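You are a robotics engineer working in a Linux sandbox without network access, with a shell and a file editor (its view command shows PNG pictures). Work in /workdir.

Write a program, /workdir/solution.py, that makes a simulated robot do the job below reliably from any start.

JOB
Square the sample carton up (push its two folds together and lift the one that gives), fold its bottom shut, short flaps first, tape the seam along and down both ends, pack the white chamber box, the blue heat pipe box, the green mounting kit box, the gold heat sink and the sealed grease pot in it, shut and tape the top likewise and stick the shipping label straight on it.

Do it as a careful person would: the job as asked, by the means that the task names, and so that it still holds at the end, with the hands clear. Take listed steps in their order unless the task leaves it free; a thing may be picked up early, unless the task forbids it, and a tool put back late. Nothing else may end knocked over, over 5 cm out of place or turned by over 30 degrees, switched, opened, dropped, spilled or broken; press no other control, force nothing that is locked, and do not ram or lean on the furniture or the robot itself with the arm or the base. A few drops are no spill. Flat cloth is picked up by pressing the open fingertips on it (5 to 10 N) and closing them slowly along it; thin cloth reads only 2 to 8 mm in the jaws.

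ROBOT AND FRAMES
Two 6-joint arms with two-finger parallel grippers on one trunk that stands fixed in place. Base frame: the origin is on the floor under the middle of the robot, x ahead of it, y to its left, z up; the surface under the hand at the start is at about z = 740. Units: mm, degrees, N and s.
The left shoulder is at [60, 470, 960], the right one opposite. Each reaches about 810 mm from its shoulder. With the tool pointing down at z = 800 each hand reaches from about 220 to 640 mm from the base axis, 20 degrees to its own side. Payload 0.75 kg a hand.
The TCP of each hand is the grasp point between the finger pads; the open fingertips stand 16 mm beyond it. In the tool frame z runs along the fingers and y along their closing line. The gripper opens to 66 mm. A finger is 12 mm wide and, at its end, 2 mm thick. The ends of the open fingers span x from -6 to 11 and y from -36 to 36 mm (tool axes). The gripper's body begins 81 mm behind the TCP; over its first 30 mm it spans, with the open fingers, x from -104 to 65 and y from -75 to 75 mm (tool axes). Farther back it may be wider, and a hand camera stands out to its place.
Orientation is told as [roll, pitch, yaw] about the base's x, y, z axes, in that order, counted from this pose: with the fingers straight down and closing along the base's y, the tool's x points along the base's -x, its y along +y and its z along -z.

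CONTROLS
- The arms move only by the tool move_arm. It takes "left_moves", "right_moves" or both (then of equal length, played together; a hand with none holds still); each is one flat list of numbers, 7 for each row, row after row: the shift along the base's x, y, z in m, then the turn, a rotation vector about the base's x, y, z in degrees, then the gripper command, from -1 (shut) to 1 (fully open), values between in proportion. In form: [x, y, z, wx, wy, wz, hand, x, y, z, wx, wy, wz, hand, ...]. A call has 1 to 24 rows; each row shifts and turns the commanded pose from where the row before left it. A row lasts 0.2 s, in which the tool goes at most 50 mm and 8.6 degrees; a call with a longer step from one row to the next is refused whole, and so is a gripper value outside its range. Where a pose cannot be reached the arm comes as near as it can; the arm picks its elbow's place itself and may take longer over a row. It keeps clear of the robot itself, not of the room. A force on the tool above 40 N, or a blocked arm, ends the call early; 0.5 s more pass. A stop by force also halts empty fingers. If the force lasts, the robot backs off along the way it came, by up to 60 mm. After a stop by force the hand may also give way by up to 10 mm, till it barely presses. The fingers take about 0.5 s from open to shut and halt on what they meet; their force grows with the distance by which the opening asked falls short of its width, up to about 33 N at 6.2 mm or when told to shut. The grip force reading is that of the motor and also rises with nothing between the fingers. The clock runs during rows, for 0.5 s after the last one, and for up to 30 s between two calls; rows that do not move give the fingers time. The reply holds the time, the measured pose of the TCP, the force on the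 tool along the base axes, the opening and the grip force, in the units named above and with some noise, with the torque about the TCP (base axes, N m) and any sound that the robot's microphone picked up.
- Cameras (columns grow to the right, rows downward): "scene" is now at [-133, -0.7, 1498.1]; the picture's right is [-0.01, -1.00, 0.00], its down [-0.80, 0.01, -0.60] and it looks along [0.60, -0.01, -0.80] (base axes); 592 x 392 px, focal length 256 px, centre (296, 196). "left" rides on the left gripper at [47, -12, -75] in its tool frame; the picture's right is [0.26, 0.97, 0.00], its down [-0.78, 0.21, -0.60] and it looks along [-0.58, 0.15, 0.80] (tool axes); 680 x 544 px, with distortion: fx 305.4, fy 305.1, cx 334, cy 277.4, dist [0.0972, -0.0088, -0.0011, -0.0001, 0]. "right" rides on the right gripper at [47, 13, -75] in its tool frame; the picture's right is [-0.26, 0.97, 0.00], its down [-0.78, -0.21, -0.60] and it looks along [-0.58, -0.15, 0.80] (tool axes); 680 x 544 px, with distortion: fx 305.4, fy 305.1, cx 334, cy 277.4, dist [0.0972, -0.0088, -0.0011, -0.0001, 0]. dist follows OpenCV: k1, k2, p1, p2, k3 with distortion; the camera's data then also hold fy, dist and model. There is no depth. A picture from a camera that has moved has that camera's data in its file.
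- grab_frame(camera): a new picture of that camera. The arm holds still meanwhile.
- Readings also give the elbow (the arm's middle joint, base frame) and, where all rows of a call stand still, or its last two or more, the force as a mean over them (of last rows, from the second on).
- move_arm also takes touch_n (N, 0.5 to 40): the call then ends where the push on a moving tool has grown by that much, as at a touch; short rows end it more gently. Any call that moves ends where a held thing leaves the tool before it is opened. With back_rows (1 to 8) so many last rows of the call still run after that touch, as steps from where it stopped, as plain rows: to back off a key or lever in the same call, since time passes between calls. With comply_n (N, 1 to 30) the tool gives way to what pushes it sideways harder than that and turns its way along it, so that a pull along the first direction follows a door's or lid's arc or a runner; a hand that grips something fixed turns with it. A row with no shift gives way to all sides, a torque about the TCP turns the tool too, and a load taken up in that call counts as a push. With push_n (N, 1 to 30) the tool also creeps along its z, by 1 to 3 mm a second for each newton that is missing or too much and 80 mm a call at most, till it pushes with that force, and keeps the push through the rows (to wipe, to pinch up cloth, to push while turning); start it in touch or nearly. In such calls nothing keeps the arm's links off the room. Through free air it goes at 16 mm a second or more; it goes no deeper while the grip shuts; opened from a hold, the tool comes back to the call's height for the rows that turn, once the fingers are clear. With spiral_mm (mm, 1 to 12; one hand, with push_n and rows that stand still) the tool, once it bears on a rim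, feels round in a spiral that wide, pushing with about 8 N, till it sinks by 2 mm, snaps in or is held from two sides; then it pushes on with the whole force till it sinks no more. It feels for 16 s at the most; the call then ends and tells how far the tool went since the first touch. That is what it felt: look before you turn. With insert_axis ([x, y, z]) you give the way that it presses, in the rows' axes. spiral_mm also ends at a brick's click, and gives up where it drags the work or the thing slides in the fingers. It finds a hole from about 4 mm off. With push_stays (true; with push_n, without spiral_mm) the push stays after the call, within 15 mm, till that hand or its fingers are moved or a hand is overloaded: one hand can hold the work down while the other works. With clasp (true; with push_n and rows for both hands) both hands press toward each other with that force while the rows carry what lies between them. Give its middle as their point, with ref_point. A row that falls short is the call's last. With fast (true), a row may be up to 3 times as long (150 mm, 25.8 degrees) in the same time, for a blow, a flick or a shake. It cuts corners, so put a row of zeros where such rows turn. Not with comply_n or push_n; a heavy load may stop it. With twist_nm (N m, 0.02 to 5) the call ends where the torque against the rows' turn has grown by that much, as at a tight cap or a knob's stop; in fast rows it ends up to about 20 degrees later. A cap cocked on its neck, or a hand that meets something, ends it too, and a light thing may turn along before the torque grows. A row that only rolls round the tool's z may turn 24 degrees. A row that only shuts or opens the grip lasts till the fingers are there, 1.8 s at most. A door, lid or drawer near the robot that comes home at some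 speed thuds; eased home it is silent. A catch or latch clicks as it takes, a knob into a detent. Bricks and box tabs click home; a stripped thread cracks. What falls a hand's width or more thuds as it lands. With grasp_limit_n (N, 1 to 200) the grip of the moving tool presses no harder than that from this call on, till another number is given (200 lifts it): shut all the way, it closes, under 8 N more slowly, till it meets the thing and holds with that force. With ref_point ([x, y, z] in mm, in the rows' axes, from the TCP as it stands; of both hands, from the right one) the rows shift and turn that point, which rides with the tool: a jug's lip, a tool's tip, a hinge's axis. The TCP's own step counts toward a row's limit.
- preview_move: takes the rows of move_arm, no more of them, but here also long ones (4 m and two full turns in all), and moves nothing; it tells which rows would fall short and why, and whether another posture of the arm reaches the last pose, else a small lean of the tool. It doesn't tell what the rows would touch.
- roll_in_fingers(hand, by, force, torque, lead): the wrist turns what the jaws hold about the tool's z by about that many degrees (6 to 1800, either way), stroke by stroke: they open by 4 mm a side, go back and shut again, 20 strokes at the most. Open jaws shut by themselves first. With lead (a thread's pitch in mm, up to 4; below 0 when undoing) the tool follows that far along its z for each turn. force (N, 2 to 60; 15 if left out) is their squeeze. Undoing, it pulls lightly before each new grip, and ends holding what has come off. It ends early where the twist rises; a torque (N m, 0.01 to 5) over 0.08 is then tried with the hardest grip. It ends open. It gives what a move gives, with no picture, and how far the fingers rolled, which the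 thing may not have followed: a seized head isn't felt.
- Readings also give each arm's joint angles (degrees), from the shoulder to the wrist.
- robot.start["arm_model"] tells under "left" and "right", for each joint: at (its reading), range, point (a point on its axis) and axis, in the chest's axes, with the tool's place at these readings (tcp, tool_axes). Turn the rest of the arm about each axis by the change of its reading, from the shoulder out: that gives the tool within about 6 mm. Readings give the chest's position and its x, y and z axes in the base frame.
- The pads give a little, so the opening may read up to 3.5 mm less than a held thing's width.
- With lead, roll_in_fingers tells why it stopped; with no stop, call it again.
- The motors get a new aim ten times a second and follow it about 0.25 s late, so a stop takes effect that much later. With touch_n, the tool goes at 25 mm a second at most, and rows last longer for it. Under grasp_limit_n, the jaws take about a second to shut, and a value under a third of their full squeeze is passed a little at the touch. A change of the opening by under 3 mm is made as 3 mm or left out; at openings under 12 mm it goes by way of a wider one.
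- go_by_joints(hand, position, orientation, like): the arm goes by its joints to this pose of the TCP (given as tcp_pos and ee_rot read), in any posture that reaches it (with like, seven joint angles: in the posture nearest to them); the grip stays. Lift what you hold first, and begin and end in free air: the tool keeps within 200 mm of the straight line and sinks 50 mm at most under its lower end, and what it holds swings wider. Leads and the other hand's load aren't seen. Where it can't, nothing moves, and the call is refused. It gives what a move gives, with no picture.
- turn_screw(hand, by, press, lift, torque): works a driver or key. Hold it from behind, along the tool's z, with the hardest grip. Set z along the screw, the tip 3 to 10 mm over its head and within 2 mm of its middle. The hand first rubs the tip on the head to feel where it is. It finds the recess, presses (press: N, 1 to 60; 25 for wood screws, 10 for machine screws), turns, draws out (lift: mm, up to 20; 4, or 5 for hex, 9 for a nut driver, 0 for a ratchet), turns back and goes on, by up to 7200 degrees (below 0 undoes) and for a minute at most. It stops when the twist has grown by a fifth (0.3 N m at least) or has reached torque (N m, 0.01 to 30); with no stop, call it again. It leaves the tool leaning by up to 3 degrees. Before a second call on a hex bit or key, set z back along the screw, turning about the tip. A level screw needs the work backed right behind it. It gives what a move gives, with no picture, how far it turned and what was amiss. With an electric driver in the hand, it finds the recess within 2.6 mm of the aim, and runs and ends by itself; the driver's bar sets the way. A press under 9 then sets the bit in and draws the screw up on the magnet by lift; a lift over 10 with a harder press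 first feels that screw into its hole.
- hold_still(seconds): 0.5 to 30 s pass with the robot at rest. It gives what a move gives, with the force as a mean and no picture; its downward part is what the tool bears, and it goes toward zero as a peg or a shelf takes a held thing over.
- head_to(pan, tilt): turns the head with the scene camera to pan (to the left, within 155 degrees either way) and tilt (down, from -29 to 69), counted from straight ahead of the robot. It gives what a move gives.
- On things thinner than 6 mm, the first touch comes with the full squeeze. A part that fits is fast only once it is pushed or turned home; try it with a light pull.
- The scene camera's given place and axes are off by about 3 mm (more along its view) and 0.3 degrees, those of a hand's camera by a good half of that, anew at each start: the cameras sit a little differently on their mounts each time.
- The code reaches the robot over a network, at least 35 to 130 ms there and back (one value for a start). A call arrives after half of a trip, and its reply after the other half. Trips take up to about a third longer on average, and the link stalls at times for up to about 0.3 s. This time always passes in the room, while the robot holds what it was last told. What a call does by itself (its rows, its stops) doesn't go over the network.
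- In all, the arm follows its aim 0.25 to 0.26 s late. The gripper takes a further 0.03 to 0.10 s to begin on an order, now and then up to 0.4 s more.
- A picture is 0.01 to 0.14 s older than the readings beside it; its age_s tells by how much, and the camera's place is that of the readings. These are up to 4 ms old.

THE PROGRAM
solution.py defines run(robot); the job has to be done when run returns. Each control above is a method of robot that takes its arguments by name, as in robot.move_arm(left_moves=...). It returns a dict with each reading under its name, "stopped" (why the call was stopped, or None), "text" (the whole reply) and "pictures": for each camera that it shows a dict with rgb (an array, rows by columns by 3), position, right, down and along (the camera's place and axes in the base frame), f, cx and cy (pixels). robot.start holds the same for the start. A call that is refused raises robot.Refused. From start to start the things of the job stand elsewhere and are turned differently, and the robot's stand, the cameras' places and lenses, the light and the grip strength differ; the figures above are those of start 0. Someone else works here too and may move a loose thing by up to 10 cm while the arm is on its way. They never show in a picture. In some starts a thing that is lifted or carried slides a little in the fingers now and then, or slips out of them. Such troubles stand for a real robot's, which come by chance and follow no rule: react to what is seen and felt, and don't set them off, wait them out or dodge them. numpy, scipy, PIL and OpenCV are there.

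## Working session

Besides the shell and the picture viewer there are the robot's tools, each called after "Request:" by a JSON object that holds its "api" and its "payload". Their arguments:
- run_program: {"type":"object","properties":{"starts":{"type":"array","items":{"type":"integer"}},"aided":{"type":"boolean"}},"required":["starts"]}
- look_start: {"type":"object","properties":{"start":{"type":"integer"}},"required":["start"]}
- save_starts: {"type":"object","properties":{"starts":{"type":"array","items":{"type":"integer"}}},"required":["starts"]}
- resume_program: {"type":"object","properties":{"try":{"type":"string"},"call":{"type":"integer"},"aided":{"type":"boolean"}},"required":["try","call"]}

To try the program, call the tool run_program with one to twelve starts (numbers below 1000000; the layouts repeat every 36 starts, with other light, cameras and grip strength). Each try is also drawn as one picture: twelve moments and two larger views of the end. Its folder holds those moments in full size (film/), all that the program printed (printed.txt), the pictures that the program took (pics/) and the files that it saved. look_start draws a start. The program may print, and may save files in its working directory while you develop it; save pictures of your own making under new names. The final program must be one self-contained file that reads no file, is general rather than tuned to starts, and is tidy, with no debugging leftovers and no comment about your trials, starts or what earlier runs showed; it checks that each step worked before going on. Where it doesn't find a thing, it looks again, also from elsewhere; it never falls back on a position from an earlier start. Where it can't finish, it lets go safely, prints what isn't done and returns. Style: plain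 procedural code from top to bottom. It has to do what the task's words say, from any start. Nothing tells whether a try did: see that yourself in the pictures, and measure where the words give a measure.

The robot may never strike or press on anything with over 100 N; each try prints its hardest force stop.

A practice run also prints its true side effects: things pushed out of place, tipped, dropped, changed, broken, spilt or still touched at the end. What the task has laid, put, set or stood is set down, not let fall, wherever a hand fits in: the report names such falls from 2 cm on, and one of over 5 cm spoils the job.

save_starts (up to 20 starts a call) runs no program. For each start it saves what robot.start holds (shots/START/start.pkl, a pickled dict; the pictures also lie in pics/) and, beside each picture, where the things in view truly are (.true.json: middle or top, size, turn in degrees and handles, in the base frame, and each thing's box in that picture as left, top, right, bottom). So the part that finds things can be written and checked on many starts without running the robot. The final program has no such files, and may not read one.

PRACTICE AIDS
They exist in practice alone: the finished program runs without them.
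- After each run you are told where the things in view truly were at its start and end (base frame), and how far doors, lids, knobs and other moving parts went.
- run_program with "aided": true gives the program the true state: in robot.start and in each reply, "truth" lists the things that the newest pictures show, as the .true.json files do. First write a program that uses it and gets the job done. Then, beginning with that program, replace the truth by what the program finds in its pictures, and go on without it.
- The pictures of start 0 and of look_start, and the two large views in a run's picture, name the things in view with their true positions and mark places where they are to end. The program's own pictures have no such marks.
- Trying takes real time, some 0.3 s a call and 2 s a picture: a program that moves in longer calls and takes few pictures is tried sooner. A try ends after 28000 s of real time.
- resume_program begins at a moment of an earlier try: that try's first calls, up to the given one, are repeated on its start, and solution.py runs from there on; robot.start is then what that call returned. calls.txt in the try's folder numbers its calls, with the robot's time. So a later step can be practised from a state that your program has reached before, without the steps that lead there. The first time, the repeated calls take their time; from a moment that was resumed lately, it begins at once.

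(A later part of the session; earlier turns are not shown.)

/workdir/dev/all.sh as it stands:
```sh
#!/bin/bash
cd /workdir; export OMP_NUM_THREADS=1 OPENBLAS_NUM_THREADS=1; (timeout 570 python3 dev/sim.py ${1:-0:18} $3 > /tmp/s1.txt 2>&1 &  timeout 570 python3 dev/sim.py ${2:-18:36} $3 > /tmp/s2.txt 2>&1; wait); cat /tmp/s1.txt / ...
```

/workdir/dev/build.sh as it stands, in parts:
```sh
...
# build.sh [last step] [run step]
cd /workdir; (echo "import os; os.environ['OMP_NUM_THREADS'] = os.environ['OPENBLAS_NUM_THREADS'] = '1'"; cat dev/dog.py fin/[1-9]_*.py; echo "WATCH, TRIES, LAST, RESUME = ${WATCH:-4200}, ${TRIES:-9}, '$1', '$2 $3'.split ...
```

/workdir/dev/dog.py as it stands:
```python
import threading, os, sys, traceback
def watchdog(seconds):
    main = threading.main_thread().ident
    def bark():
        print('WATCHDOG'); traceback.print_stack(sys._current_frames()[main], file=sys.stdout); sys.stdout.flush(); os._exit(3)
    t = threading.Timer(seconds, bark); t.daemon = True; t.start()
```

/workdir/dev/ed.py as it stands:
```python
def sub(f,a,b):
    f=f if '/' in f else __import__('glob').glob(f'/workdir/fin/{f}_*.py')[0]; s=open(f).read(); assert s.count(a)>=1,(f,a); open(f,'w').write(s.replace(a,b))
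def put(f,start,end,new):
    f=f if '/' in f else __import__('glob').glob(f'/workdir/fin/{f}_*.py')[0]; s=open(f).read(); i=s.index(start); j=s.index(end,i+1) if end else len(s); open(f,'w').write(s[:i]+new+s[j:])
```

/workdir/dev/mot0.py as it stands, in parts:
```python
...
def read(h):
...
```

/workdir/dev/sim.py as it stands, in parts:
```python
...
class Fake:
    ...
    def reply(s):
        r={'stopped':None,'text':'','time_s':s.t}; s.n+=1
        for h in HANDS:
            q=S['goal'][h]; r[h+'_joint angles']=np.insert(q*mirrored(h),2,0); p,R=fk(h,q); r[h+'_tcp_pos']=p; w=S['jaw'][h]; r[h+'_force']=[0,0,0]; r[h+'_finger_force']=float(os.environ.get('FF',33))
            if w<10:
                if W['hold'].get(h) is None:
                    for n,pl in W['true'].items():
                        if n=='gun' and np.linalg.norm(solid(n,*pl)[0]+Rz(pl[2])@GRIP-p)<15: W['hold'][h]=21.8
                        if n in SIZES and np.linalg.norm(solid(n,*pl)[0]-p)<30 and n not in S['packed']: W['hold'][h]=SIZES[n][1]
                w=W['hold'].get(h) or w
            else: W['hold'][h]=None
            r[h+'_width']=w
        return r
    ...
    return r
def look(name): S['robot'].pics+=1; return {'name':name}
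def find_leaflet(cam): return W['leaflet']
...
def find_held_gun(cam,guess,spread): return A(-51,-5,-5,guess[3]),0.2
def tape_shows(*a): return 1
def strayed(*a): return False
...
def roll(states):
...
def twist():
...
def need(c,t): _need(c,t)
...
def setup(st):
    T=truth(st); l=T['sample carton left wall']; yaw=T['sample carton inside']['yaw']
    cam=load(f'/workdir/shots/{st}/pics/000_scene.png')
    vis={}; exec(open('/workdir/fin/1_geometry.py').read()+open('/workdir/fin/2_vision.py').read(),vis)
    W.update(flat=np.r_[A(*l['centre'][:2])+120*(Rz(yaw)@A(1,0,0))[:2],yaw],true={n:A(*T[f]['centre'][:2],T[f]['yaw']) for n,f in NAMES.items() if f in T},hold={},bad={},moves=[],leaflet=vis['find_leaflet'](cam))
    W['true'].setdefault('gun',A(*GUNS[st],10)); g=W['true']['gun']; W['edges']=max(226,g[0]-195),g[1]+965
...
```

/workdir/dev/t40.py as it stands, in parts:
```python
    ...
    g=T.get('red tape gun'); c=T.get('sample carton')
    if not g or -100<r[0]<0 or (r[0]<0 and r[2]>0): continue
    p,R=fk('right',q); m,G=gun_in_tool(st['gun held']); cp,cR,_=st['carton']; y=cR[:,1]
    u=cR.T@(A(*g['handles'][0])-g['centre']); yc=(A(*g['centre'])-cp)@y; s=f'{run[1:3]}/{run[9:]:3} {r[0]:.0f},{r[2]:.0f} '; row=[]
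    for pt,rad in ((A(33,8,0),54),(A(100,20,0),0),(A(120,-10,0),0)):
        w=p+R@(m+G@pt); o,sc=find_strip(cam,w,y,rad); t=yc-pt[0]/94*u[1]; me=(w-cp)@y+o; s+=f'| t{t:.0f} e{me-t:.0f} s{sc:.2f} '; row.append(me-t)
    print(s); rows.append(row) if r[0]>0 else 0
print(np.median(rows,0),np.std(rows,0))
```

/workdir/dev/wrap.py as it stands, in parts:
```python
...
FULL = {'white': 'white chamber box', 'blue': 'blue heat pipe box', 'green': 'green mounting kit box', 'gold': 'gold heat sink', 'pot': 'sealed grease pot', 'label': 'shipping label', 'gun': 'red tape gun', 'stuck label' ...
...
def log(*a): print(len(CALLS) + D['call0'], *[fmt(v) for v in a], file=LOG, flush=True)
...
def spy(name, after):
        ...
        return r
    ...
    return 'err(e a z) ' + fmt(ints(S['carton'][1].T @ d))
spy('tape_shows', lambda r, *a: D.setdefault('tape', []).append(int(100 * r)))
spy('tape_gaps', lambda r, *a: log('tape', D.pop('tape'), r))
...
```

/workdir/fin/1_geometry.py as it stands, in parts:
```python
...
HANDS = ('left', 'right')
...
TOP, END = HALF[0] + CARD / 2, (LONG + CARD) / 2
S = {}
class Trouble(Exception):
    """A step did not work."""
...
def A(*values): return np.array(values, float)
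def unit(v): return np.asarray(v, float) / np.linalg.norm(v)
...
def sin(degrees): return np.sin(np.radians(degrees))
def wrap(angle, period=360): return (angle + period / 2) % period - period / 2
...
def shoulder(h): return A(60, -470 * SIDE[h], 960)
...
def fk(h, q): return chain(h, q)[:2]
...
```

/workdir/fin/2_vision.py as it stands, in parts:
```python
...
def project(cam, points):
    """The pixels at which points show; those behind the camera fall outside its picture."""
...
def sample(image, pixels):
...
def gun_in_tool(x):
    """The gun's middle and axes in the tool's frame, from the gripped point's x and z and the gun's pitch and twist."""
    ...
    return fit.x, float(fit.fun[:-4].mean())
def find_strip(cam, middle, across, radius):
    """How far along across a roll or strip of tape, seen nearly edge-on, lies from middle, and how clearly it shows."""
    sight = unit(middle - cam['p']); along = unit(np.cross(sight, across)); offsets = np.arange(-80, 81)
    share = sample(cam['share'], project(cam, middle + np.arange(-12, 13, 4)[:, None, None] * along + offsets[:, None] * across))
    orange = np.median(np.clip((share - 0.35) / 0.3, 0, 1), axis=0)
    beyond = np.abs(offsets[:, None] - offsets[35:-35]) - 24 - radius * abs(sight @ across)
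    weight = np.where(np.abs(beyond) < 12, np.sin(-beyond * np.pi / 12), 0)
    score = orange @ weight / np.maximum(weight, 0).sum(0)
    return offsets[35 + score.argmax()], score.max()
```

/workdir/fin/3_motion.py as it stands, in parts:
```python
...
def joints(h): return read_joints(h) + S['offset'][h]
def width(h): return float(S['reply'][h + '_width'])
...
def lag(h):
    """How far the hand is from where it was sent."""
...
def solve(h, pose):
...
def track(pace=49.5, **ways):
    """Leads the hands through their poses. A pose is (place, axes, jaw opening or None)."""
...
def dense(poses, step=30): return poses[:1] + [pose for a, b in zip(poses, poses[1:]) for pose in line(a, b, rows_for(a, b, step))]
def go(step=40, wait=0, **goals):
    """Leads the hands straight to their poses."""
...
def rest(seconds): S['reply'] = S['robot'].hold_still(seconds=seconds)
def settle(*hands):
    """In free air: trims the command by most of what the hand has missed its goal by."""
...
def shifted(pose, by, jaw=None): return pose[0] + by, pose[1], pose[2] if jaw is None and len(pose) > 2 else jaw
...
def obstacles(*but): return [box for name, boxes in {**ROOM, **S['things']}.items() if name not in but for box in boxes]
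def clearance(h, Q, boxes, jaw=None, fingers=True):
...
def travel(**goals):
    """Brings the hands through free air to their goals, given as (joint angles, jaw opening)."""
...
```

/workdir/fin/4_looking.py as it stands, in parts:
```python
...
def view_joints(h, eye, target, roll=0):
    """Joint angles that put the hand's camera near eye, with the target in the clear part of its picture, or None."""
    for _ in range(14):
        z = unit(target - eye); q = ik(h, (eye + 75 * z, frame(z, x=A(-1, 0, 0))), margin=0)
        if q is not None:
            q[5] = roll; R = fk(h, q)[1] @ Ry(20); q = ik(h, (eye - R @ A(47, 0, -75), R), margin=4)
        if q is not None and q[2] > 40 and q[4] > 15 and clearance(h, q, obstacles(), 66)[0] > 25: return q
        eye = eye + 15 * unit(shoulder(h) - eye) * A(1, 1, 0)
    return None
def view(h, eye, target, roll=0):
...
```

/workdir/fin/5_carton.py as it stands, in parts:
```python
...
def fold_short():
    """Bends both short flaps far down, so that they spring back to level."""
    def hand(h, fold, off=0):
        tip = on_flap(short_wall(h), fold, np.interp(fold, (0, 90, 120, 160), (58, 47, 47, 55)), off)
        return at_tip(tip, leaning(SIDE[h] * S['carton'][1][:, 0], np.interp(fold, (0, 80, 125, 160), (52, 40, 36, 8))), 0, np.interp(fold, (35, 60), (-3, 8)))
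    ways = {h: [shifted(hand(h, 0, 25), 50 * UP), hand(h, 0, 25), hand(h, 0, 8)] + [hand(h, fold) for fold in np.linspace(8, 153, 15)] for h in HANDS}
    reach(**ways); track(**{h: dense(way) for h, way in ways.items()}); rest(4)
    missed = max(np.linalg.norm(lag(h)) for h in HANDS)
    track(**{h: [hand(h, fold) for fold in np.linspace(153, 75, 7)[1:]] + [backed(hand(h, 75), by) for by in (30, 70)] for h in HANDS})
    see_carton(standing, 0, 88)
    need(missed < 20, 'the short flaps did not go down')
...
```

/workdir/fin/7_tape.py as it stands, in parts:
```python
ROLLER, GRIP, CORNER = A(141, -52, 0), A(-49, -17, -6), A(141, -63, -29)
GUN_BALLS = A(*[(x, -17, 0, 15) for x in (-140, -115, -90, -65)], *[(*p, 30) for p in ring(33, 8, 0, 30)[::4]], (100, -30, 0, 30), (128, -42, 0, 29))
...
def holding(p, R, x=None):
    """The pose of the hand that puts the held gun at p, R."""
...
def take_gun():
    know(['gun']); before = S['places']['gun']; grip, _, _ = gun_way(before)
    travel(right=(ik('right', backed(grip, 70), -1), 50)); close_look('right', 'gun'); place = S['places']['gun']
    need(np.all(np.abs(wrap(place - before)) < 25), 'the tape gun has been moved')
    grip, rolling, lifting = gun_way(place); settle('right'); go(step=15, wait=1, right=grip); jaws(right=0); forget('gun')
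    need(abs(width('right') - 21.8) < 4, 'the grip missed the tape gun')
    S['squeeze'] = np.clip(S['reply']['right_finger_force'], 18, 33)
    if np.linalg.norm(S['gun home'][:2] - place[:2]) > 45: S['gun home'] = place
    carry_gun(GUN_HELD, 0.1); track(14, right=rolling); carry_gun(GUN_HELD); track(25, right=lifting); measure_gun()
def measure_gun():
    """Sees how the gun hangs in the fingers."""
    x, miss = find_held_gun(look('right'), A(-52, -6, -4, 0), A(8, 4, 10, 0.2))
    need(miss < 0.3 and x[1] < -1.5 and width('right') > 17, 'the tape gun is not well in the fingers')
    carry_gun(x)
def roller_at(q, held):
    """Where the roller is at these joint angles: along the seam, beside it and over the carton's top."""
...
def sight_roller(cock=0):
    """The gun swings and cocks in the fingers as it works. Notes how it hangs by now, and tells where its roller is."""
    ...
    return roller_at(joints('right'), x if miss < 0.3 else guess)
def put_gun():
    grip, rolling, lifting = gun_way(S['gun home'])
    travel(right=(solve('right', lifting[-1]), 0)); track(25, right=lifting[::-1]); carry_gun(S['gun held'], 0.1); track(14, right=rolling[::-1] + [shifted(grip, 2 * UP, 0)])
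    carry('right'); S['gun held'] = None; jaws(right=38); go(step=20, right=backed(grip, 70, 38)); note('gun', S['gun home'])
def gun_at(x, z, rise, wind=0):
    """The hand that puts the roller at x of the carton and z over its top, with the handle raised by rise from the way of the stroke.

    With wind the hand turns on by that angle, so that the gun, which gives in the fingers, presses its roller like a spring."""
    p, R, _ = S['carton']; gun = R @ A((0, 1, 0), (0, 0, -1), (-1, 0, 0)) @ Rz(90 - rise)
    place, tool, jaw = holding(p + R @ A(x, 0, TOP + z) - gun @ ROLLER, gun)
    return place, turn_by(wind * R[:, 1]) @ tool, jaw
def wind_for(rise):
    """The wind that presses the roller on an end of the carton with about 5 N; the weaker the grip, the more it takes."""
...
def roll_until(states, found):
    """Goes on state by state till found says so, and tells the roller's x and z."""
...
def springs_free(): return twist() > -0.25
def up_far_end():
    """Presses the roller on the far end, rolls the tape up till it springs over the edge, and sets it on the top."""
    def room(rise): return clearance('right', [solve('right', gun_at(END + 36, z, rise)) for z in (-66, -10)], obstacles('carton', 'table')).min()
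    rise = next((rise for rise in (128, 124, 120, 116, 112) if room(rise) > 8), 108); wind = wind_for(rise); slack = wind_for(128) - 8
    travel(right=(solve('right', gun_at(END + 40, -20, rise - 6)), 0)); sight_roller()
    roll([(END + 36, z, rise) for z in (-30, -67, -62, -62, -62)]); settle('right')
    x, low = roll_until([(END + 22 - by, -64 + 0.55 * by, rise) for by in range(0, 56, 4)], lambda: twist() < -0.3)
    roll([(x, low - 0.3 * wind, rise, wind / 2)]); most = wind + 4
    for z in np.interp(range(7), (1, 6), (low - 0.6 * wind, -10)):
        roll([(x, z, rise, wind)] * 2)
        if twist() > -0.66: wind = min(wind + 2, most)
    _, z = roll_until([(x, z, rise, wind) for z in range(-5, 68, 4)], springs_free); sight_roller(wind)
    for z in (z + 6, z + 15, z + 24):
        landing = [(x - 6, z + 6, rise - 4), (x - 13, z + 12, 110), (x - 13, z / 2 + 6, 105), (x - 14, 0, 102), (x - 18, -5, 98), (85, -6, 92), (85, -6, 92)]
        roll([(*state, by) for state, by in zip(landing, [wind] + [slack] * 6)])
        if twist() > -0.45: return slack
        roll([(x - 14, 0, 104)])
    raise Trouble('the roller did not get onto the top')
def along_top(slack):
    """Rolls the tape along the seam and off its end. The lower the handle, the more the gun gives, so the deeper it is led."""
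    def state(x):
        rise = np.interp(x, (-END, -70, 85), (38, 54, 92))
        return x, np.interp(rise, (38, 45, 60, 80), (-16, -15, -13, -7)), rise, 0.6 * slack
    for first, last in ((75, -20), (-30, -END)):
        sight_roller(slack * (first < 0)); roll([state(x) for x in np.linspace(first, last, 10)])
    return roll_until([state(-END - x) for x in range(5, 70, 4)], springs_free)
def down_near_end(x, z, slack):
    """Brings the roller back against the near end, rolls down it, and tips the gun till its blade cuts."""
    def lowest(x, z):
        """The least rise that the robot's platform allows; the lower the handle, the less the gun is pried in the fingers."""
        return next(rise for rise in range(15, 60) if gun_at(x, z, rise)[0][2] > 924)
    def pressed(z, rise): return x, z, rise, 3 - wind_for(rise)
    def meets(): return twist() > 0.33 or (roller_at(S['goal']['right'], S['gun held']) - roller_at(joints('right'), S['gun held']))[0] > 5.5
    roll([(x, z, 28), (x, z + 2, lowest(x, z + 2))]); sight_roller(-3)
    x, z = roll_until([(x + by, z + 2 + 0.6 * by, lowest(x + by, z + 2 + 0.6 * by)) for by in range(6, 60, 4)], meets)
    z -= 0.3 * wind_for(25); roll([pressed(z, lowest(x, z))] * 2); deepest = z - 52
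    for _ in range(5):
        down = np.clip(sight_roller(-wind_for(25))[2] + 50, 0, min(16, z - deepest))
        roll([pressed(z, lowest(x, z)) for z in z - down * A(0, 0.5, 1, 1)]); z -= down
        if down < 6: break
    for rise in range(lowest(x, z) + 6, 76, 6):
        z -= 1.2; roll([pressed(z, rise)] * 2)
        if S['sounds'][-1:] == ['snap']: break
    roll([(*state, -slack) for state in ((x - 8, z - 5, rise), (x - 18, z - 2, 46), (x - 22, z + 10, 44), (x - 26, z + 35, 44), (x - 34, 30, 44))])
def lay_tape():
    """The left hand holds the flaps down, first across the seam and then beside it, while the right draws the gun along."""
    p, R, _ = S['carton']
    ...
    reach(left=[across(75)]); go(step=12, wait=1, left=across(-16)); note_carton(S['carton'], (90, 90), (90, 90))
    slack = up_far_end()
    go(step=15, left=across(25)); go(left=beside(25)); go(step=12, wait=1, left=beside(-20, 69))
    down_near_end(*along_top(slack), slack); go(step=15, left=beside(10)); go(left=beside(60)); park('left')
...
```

View /workdir/v/s.png

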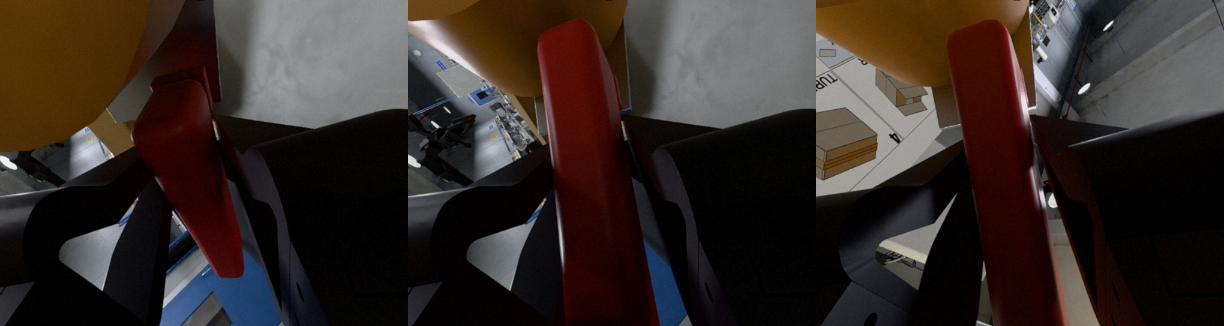

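```bash
cd /workdir && python3 - <<'E'
exec(open('dev/ed.py').read())
put('2','def find_strip',None,'') if 0 else None
s=open('fin/2_vision.py').read(); s=s[:s.index('def find_strip')]+'''def find_strip(cam, middle, across):
    """How far along across the orange tape on the gun lies from middle, and how clearly it shows."""
    along = unit(np.cross(middle - cam['p'], across)); offsets = np.arange(-75, 76)
    pixels = project(cam, middle + np.arange(-12, 13, 4)[:, None, None] * along + offsets[:, None] * across)
    orange = np.median(np.clip((sample(cam['share'], pixels) - 0.35) / 0.3, 0, 1) * (sample(cam['light'], pixels) > cam['dark']), axis=0)
    beyond = np.abs(offsets[:, None] - offsets[35:-35]) - 24
    weight = np.where(np.abs(beyond) < 12, sin(-15 * beyond), 0); score = orange @ weight / np.maximum(weight, 0).sum(0)
    return offsets[35 + score.argmax()], score.max()
'''; open('fin/2_vision.py','w').write(s)
sub('4',"""        if q is not None and q[2] > 40 and q[4] > 15 and clearance(h, q, obstacles(), 66)[0] > 25: return q
        eye = eye + 15 * unit(shoulder(h) - eye) * A(1, 1, 0)
""","""        cramped = q is not None and q[2] > 152
        if q is not None and not cramped and q[2] > 40 and q[4] > 15 and clearance(h, q, obstacles(), 66)[0] > 25: return q
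        eye = eye + (-15 if cramped else 15) * unit(shoulder(h) - eye) * A(1, 1, 0)
""")
sub('5',"""track(**{h: dense(way) for h, way in ways.items()}); rest(4)
    missed = max(np.linalg.norm(lag(h)) for h in HANDS)
""","""track(**{h: dense(way) for h, way in ways.items()}); missed = max(np.linalg.norm(lag(h)) for h in HANDS)
    for by in (-7, 4): go(step=7, **{h: shifted(way[-1], by * S['carton'][1][:, 0]) for h, way in ways.items()}); rest(3.5)
""")
sub('5','"""Bends both short flaps far down, so that they spring back to level."""','"""Bends both short flaps far down, each in turn a little farther, so that they spring back to level."""')
sub('7',"ROLLER, GRIP, CORNER = A(141, -52, 0), A(-49, -17, -6), A(141, -63, -29)","ROLLER, STRIP, GRIP, CORNER = A(141, -52, 0), A(120, -10, 0), A(-49, -17, -6), A(141, -63, -29)")
sub('7',"    S['squeeze'] = np.clip(S['reply']['right_finger_force'], 18, 33)\n","    S['squeeze'], S['handle'] = np.clip(S['reply']['right_finger_force'], 18, 33), width('right')\n")
sub('7',"need(miss < 0.3 and x[1] < -1.5 and","need(miss < 0.3 and -21 < x[1] < -1.5 and")
sub('7',"def put_gun():",'''def cocked():
    """By how many degrees the gun is wedged askew in the fingers, which that pushes apart."""
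    return np.clip(3.8 * (width('right') - S['handle']), 0, 18)
def centre_roller(ahead):
    """The loaded hand is not quite where it is read. Sees from the head how far that puts the tape to the side, and allows for it.

    ahead is by how much the roller will drift back in what follows. Tells how far beside the seam it is now."""
    held = S['gun held'] + A(0, 0, 0, cocked()); p, R = fk('right', joints('right')); middle, axes = gun_in_tool(held)
    off, clear = find_strip(look('scene'), p + R @ (middle + axes @ STRIP), S['carton'][1][:, 1])
    if clear > 0.55: S['stray'] = off + 1.5
    S['aside'] = ahead - S['stray']
    return roller_at(joints('right'), held)[1] + S['stray']
def put_gun():''')
sub('7',"holding(p + R @ A(x, 0, TOP + z) - gun @ ROLLER, gun)","holding(p + R @ A(x, S['aside'], TOP + z) - gun @ ROLLER, gun)")
put('7','def up_far_end','def down_near_end','''def up_far_end():
    """Presses the roller on the far end and rolls the tape up till it springs over the edge. Tells its x and z there."""
    def room(rise): return clearance('right', [solve('right', gun_at(END + 36, z, rise)) for z in (-66, -10)], obstacles('carton', 'table')).min()
    rise = next((rise for rise in (128, 124, 120, 116, 112) if room(rise) > 8), 108); wind = wind_for(rise)
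    travel(right=(solve('right', gun_at(END + 40, -20, rise - 6)), 0)); sight_roller(); centre_roller(1)
    roll([(END + 36, z, rise) for z in (-30, -67, -62, -62, -62)]); settle('right')
    x, low = roll_until([(END + 22 - by, -64 + 0.55 * by, rise) for by in range(0, 56, 4)], lambda: twist() < -0.3)
    roll([(x, low - 0.3 * wind, rise, wind / 2)]); most = wind + 4
    for z in np.interp(range(7), (1, 6), (low - 0.6 * wind, -10)):
        roll([(x, z, rise, wind)] * 2)
        if twist() > -0.66: wind = min(wind + 2, most)
    _, z = roll_until([(x, z, rise, wind) for z in range(-5, 68, 4)], springs_free)
    roll([(x - 6, z + 12, rise - 4, wind)])
    return x, z
def onto_top(x, z):
    """Sets the roller down on the seam, just inside the far edge; if it misses, lifts it and tries again."""
    for z in (z + 22, z + 28, z + 34, z + 34):
        roll([(x - 13, z, 110, cocked())] * 2); centre_roller(-5); wind = cocked()
        landing = ((x - 13, z - 2, 108), (x - 13, z / 2, 105), (x - 14, 0, 102), (x - 18, -5, 98))
        roll([(*state, wind) for state in landing] + [(85, -6, 92, 0.65 * wind)] * 2)
        if twist() < -0.45: roll([(x - 14, 0, 104)]); continue
        sight_roller()
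        if abs(centre_roller(-4)) < 13: return
        roll([(85, z, 96, 0.65 * wind)])
    raise Trouble('the roller did not get onto the seam')
def along_top(slack):
    """Rolls the tape along the seam and off its end. The lower the handle, the more the gun gives, so the deeper it is led."""
    def state(x):
        rise = np.interp(x, (-END, -70, 85), (38, 54, 92))
        return x, np.interp(rise, (38, 45, 60, 80), (-16, -15, -13, -7)), rise, 0.6 * slack
    roll([state(x) for x in np.linspace(75, -20, 10)]); sight_roller(slack); roll([state(x) for x in np.linspace(-30, -END, 10)])
    return roll_until([state(-END - x) for x in range(5, 70, 4)], springs_free)
''')
sub('7',"    roll([(x, z, 28), (x, z + 2, lowest(x, z + 2))]); sight_roller(-3)","    S['aside'] = 2 - S['stray'] / 2; roll([(x, z, 28), (x, z + 2, lowest(x, z + 2))]); sight_roller(-3)")
sub('7',"""    p, R, _ = S['carton']
    def across(z)""","""    p, R, _ = S['carton']; slack = wind_for(128) - 8; S['stray'], S['aside'] = 8, -8
    def across(z)""")
sub('7',"    slack = up_far_end()\n","    onto_top(*up_far_end())\n")
s=open('dev/wrap.py').read()
s=s.replace("spy('tape_shows'","""spy('find_strip', lambda r, *a: D.update(strip=r))
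def true_side():
    g, c = T.get(FULL['gun']), T.get('sample carton'); p, R, _ = S['carton']
    if not g or not c: return ''
    u = R.T @ (A(*g['handles'][0]) - g['centre']); cc = min((A(*c['centre']) + j * 86 * R[:, 1] for j in (-1, 1)), key=lambda v: np.linalg.norm(v - p))
    return f"true {(A(*g['centre']) - cc) @ R[:, 1] - 1.5 * u[1]:.0f} moved {(cc - p) @ R[:, 1]:.0f}"
spy('centre_roller', lambda r, ahead: log('centre', ahead, 'off', int(D['strip'][0]), D['strip'][1], 'side', round(r), true_side(), 'cock', round(cocked())))
spy('tape_shows'""")
open('dev/wrap.py','w').write(s)
s=open('dev/sim.py').read()
s=s.replace("def tape_shows","def find_strip(*a): return 6,0.9\ndef tape_shows").replace("W['hold'][h]=21.8","W['hold'][h]=21.8").replace("def look(name)","def centre_roller(a): S['stray']=7; S['aside']=a-7; return 0\ndef look(name)")
open('dev/sim.py','w').write(s)
s=open('dev/t40.py').read().replace("find_strip(cam,w,y,rad)","find_strip(cam,w,y)").replace("((A(33,8,0),54),(A(100,20,0),0),(A(120,-10,0),0))","((STRIP,0),)").replace("if not g or -100<r[0]<0 or (r[0]<0 and r[2]>0)","if not g or r[0]<0 or r[2]<-50").replace("print(s);","print(s,end='');")
open('dev/t40.py','w').write(s)
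E
python3 dev/t40.py; grep -h -B0 -A5 -E " see gun 1" runs/03[468]_start*/log.txt | grep -E "^[0-9]+ held" | awk '{k=$1; if(k-p>6||k<p) printf "%s %s %s|",$3,$4,$5; p=k}'; echo; dev/all.sh 23,1,0 13,18,19
```

```text
30/22  164,-26 | t2 e-2 s0.96 38/8   163,-28 | t8 e-5 s0.98 30/5   162,-27 | t4 e-1 s0.97 38/1   161,-29 | t7 e-1 s0.99 34/1   120,7 | t8 e-0 s0.92 38/18  116,-19 | t6 e-8 s0.94 30/5   115,-12 | t0 e-1 s0.97 30/22  111,-13 | t1 e2 s0.95 30/0   111,-14 | t6 e-1 s0.98 34/13  111,12 | t3 e-1 s0.94 38/27  108,19 | t10 e-0 s0.57 38/11  107,32 | t2 e-1 s0.97 30/0   105,11 | t6 e-1 s0.97 36/12  75,16 | t-37 e10 s0.50 38/12  74,9 | t3 e-3 s0.86 [-1.3] [3.6]
[-55 -10 -8|[-53 -6 -0.3|[-56 -3 -8|[-54 -4 -9|[-54 -6 0.4|[-53 -6 1|[-55 -4 -11|[-54 -4 -10|[-56 -10 -9|[-58 -9 -9|[-57 -10 -8|[-57 -9 -8|[-58 -10 -8|[-54 -6 -1.7|[-51 -6 -7|[-54 -5 -6|[-52 -5 -4|[-53 -6 -6|[-46 -12 4|[-53 -7 2|[-56 -2.8 -8|[-52 -4 -9|[-55 -8 -8|[-56 -10 -7|[-57 -10 -7|[-54 -5 -3|[-56 -7 -9|[-55 -11 -1.1|[-51 -7 -5|[-56 -10 -5|[-57 -9 -6|[-62 -13 -8|[-61 -16 -2.5|[-60 -13 -8|[-55 -7 -7|[-55 -6 -7|[-55 -7 0.1|[-57 -8 0.9|[-53 -6 0.2|[-58 -9 -0.3|[-53 -8 -1.3|[-56 -8 0.2|[-53 -10 2|[-49 -11 13|[-50 -7 -6|[-55 -8 -6|[-51 -9 -5|[-53 -11 -3|[-54 -10 -2.1|[-53 -10 -0.3|[-55 -12 -1.2|[-53 -12 4|[-57 -10 -6|[-61 -9 -5|[-52 -8 -5|[-56 -8 0.2|[-53 -11 -6|[-56 -13 -1.6|[-58 -12 -7|[-59 -14 -5|[-53 -6 -5|[-57 -6 -6|[-57 -9 -7|[-60 -10 -8|[-52 -6 -5|[-58 -8 -7|[-55 -10 -6|[-58 -8 -5|[-51 -7 -4|[-52 -6 0.6|[-52 -6 -5|[-54 -7 -4|[-54 -8 -5|[-53 -8 -0.5|[-52 -9 -5|[-55 -10 -6|[-53 -12 2.3|[-56 -14 2.1|[-54 -11 -2.5|[-55 -11 5|[-57 -12 -6|[-57 -11 -6|[-62 -14 -8|[-66 -14 -6|[-47 -36 1.9|[-48 -35 18|[-59 -14 -8|[-63 -14 -7|[-58 -13 -4|[-57 -12 -2.8|[-57 -10 -7|[-58 -10 -8|[-55 -10 -7|[-56 -10 -2.5|
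23 t850 wh bl gr goL40[285,270] .. lab(t-40 p35/10) {land:l-blue: 1, set_down:l-blue: 1, roll:r-robot: -1} 
1 t869 whL15[335,470] bl po go grR-25[565,-205] whL5 goL10 grR-15 poL10 blL0 lab(t-40 p11/10) {roll:r-robot: -1} 
0 t832 wh bl whL-5 goL10 grDRAW[ 551. -125.] grR-15 poL15 blL-20 lab(t-60 p22/10) {land:l-carton: -8, roll:r-robot: -1} 
13 t820 po grL-5[410,395] whDRAW[319. 366.] .. lab(t10 p47/38) {land:l-carton: -8, roll:r-robot: -1} 
18 t853 wh bl po grL-20[510,395] .. lab(t-40 p11/10) {roll:r-robot: -1} 
19 t820 bl wh whL-5 goL10 grR-15 poL10 blL0 lab(t-40 p11/10) {land:l-carton: -8, roll:r-robot: -1} 
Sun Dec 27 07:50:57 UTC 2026
```

```bash
cd /workdir && TRIES=4 WATCH=3300 dev/build.sh && wc solution.py && ls fin dev && cat dev/build.sh && cat dev/wrap.py
```

```text
  1339  15552 103267 solution.py
dev:
all.sh
build.sh
cal.pkl
calfit.py
calmod.py
devx.py
dog.py
dry.py
dv.py
e1.py
e10.py
e11.py
e12.py
e13.py
e14.py
e2.py
e3.py
e4.py
e5.py
e6.py
e7.py
e8.py
e9.py
ed.py
fd.py
fv.py
g1.py
gl.py
gunlog.py
guns.json
kin.py
lb.py
lib0.py
mk.sh
mont.py
mot.py
mot0.py
nav.py
pk.py
sim.py
sl.py
sq.py
strip.py
sum.sh
t.py
t10.py
t11.py
t12.py
t13.py
t14.py
t15.py
t16.py
t17.py
t18.py
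t19.py
t2.py
t20.py
t21.py
t22.py
t22b.py
t23.py
t24.py
t25.py
t26.py
t27.py
t28.py
t29.py
t3.py
t30.py
t31.py
t32.py
t33.py
t34.py
t35.py
t36.py
t37.py
t38.py
t39.py
t4.py
t40.py
t5.py
t6.py
t7.py
t8.py
t9.py
tp.py
tv.py
vis.py
wrap.py
x1.py
xb.sh

fin:
1_geometry.py
2_vision.py
3_motion.py
4_looking.py
5_carton.py
6_goods.py
7_tape.py
8_label.py
9_run.py
#!/bin/bash
# build.sh [last step] [run step]
cd /workdir; (echo "import os; os.environ['OMP_NUM_THREADS'] = os.environ['OPENBLAS_NUM_THREADS'] = '1'"; cat dev/dog.py fin/[1-9]_*.py; echo "WATCH, TRIES, LAST, RESUME = ${WATCH:-4200}, ${TRIES:-9}, '$1', '$2 $3'.split()"; cat dev/wrap.py) > solution.py; python3 -m py_compile solution.py
# ---- development wrapper ----
import pickle, time, glob
cv2.setNumThreads(1)
CALLS = []; LOG = open('log.txt', 'w'); T = {}; SEEN = {}; D = {'call0': 0}
FULL = {'white': 'white chamber box', 'blue': 'blue heat pipe box', 'green': 'green mounting kit box', 'gold': 'gold heat sink', 'pot': 'sealed grease pot', 'label': 'shipping label', 'gun': 'red tape gun', 'stuck label': 'shipping label'}
def fmt(v):
    if isinstance(v, (np.ndarray, list, tuple)): return '[' + ' '.join(fmt(x) for x in v) + ']'
    if isinstance(v, (float, np.floating)): return f'{v:.2f}'.rstrip('0').rstrip('.') if abs(v) < 3 else f'{v:.0f}'
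    return str(v)
def log(*a): print(len(CALLS) + D['call0'], *[fmt(v) for v in a], file=LOG, flush=True)
def ints(v): return np.round(v).astype(int)
def caller(): return '<'.join([f.name for f in traceback.extract_stack() if f.name not in ('call', 'caller', 'send', 'play', 'track', 'go', 'succeeds', 'run', '<module>', 'run_all', 'step', 'spied', '<lambda>')][:-4:-1])
class Spy:
    def __init__(s, robot): s.r = robot; s.start = robot.start; s.Refused = robot.Refused
    def __getattr__(s, name):
        def call(**kw):
            try: r = getattr(s.r, name)(**kw)
            except s.Refused as e: log('REFUSED', name, str(e)[:200], caller()); raise
            for t in r.get('truth', []):
                n = t['name']; old = T.get(n)
                if old and n in FULL.values() and n != FULL['gun'] and n != FULL['label'] and not any(len(S['held'][h]) or S['jaw'][h] < 5 for h in HANDS) and np.linalg.norm(A(*old['centre']) - t['centre']) > 12 and SEEN[n] == len(CALLS) - 1: log('JUMPED', n, old['centre'], t['centre'], caller())
                T[n] = t; SEEN[n] = len(CALLS)
            CALLS.append((name, kw, {k: v for k, v in r.items() if k not in ('pictures',)}, pickle.loads(pickle.dumps({k: S.get(k) for k in ('aim', 'goal', 'offset', 'fix', 'gun held', 'carton')})), caller()))
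            if r['stopped']: log('STOP', r['stopped'][:75], caller())
            extra = [l for l in r['text'].splitlines() if not any(l.startswith(k) for k in ('time_s', 'left_', 'right_', 'chest', 'head pan', 'left joints', 'right joints', 'taken', 'stops so far'))]
            if extra and not r['stopped'] and not all(set(l.replace(',', '').split()) <= {'heard:', 'rip'} for l in extra): log('TEXT', ' | '.join(extra)[:160], caller())
            return r
        return call
def live(n): return T[n] if SEEN.get(n) == len(CALLS) - 1 else None
def spy(name, after):
    f = globals()[name]
    def spied(*a, **k):
        r = f(*a, **k)
        try: after(r, *a, **k)
        except Exception as e: log('spy failed', name, repr(e))
        return r
    globals()[name] = spied
def flaps(end): return [T.get(f'sample carton {w} {end} flap', {}).get('now') for w in ('front', 'back', 'left', 'right')]
def carton_error():
    c = live('sample carton'); p, R, angle = S['carton']
    if not c: return ''
    return fmt(ints(p + R @ carton_boards(angle)[0][0] - c['centre'] if R[2, 2] < 0.5 else min((p + s * R[:, 1] * WIDE / 2 - c['centre'] for s in (-1, 1)), key=np.linalg.norm))) + f" {wrap(yaw_of(R) - c['yaw'], 180):.0f}"
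def after_locate(r, cams, name, hide, near=None, *a):
    t = T.get(FULL[name]); period = 360 if name in ('gun', 'label') else 180
    if near is not None or r[1] > 0.5: log('see' if near is not None else 'seek', name, len(cams), ints(r[0]), r[1], *(['err', ints([*(r[0][:2] - t['centre'][:2]), wrap(r[0][2] - t['yaw'], period)])] if t else []))
spy('locate', after_locate)
spy('find_carton', lambda r, *a: r[1] > 0.55 or log('fit', ints(r[0]), r[1]) if not D.update(share=r[1]) else 0)
spy('see_carton', lambda r, *a, **k: log('carton', ints([*S['carton'][0][:2], yaw_of(S['carton'][1]), S['carton'][2]]), ints(r), D['share'], 'err', carton_error(), flaps('top' if S['carton'][0][2] < 800 and S['carton'][1][2, 2] > 0.5 else 'bottom') if T else ''))
spy('calibrate', lambda r, *a: log('cal', S['offset']['left'].round(1), S['offset']['right'].round(1), 'err', carton_error()))
spy('find_held_gun', lambda r, *a: log('held', r[0].round(1), r[1], width('right'), gun_error(r[0])))
def gun_error(x):
    g = live(FULL['gun'])
    if not g: return ''
    p, R = fk('right', joints('right')); d = p + R @ gun_in_tool(x)[0] - g['centre']
    return 'err(e a z) ' + fmt(ints(S['carton'][1].T @ d))
spy('find_strip', lambda r, *a: D.update(strip=r))
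def true_side():
    g, c = T.get(FULL['gun']), T.get('sample carton'); p, R, _ = S['carton']
    if not g or not c: return ''
    u = R.T @ (A(*g['handles'][0]) - g['centre']); cc = min((A(*c['centre']) + j * 86 * R[:, 1] for j in (-1, 1)), key=lambda v: np.linalg.norm(v - p))
    return f"true {(A(*g['centre']) - cc) @ R[:, 1] - 1.5 * u[1]:.0f} moved {(cc - p) @ R[:, 1]:.0f}"
spy('centre_roller', lambda r, ahead: log('centre', ahead, 'off', int(D['strip'][0]), D['strip'][1], 'side', round(r), true_side(), 'cock', round(cocked())))
spy('tape_shows', lambda r, *a: D.setdefault('tape', []).append(int(100 * r)))
spy('tape_gaps', lambda r, *a: log('tape', D.pop('tape'), r))
def after_put(r, name, h, turn, lean, target, carton=None):
    t = T.get(FULL[name]); log('put', name, h, lean, ints(target[0]), *(['err', ints(t['centre'] - target[0]), ints(wrap(t['yaw'] - yaw_of(target[1]), 180)), t['tilt']] if t and live(FULL[name]) else []))
spy('move_good', after_put)
spy('touch', lambda r, **k: log('touch', [round(float(v), 1) for v in r.values()]))
spy('lay_tape', lambda r: log('laid', ''.join(s[0] for s in S['sounds']), width('right')) or S['sounds'].__delitem__(slice(0, -1)))
spy('land', lambda r, *a: log('land', r, [lag(h)[2] for h in a[1:]], [S['reply'][h + '_force'][2] for h in a[1:]]))
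spy('strayed', lambda r, *a: r and log('STRAYED', sorted(S['doubted'])))
spy('draw_nearer', lambda r, name: log('drew', name, T.get(FULL[name], {}).get('centre')))
spy('label_plan', lambda r: log('label plan', ints(r[0][0]), ints(yaw_of(r[0][1])), ints(r[3]), ints(r[4])))
def checkpoint(name):
    n = len(CALLS) + D['call0']; pickle.dump(({k: v for k, v in S.items() if k != 'robot'}, n, T), open(f'ck_{name}.pkl', 'wb')); pickle.dump(CALLS, open('calls.pkl', 'wb'))
    log('==', name, float(S['reply']['time_s']), f'cpu {time.process_time():.0f}')
def succeeds(step, tries):
    checkpoint(step.__name__)
    for _ in range(min(tries, TRIES)):
        try:
            step(); return True
        except (Trouble, S['robot'].Refused) as trouble: log('TROUBLE', trouble, '@', '<'.join(f.name for f in traceback.extract_tb(trouble.__traceback__)[::-1] if f.name not in ('need', 'spied', 'succeeds')))
        try: let_go()
        except (Trouble, S['robot'].Refused) as trouble: log('LETGO', trouble)
    return False
def run(robot):
    watchdog(WATCH); robot = Spy(robot); first = 0
    try:
        if RESUME:
            state, D['call0'], truth = pickle.load(open(f'/workdir/runs/{RESUME[0]}/ck_{RESUME[1]}.pkl', 'rb')); S.update({'doubted': set()}); S.update(state, robot=robot); T.update(truth); SEEN.update({n: -9 for n in T}); first = [s[0].__name__ for s in STEPS].index(RESUME[1])
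        else: begin(robot)
        for step, tries, _ in STEPS[first:]:
            if not succeeds(step, tries): return log('GAVE UP')
            if step.__name__ == LAST: return checkpoint('last')
        park(*HANDS); log('DONE', float(S['reply']['time_s']), f'cpu {time.process_time():.0f}')
    except Exception: log('CRASH', traceback.format_exc()[-900:])
    finally: pickle.dump(CALLS, open('calls.pkl', 'wb'))
```

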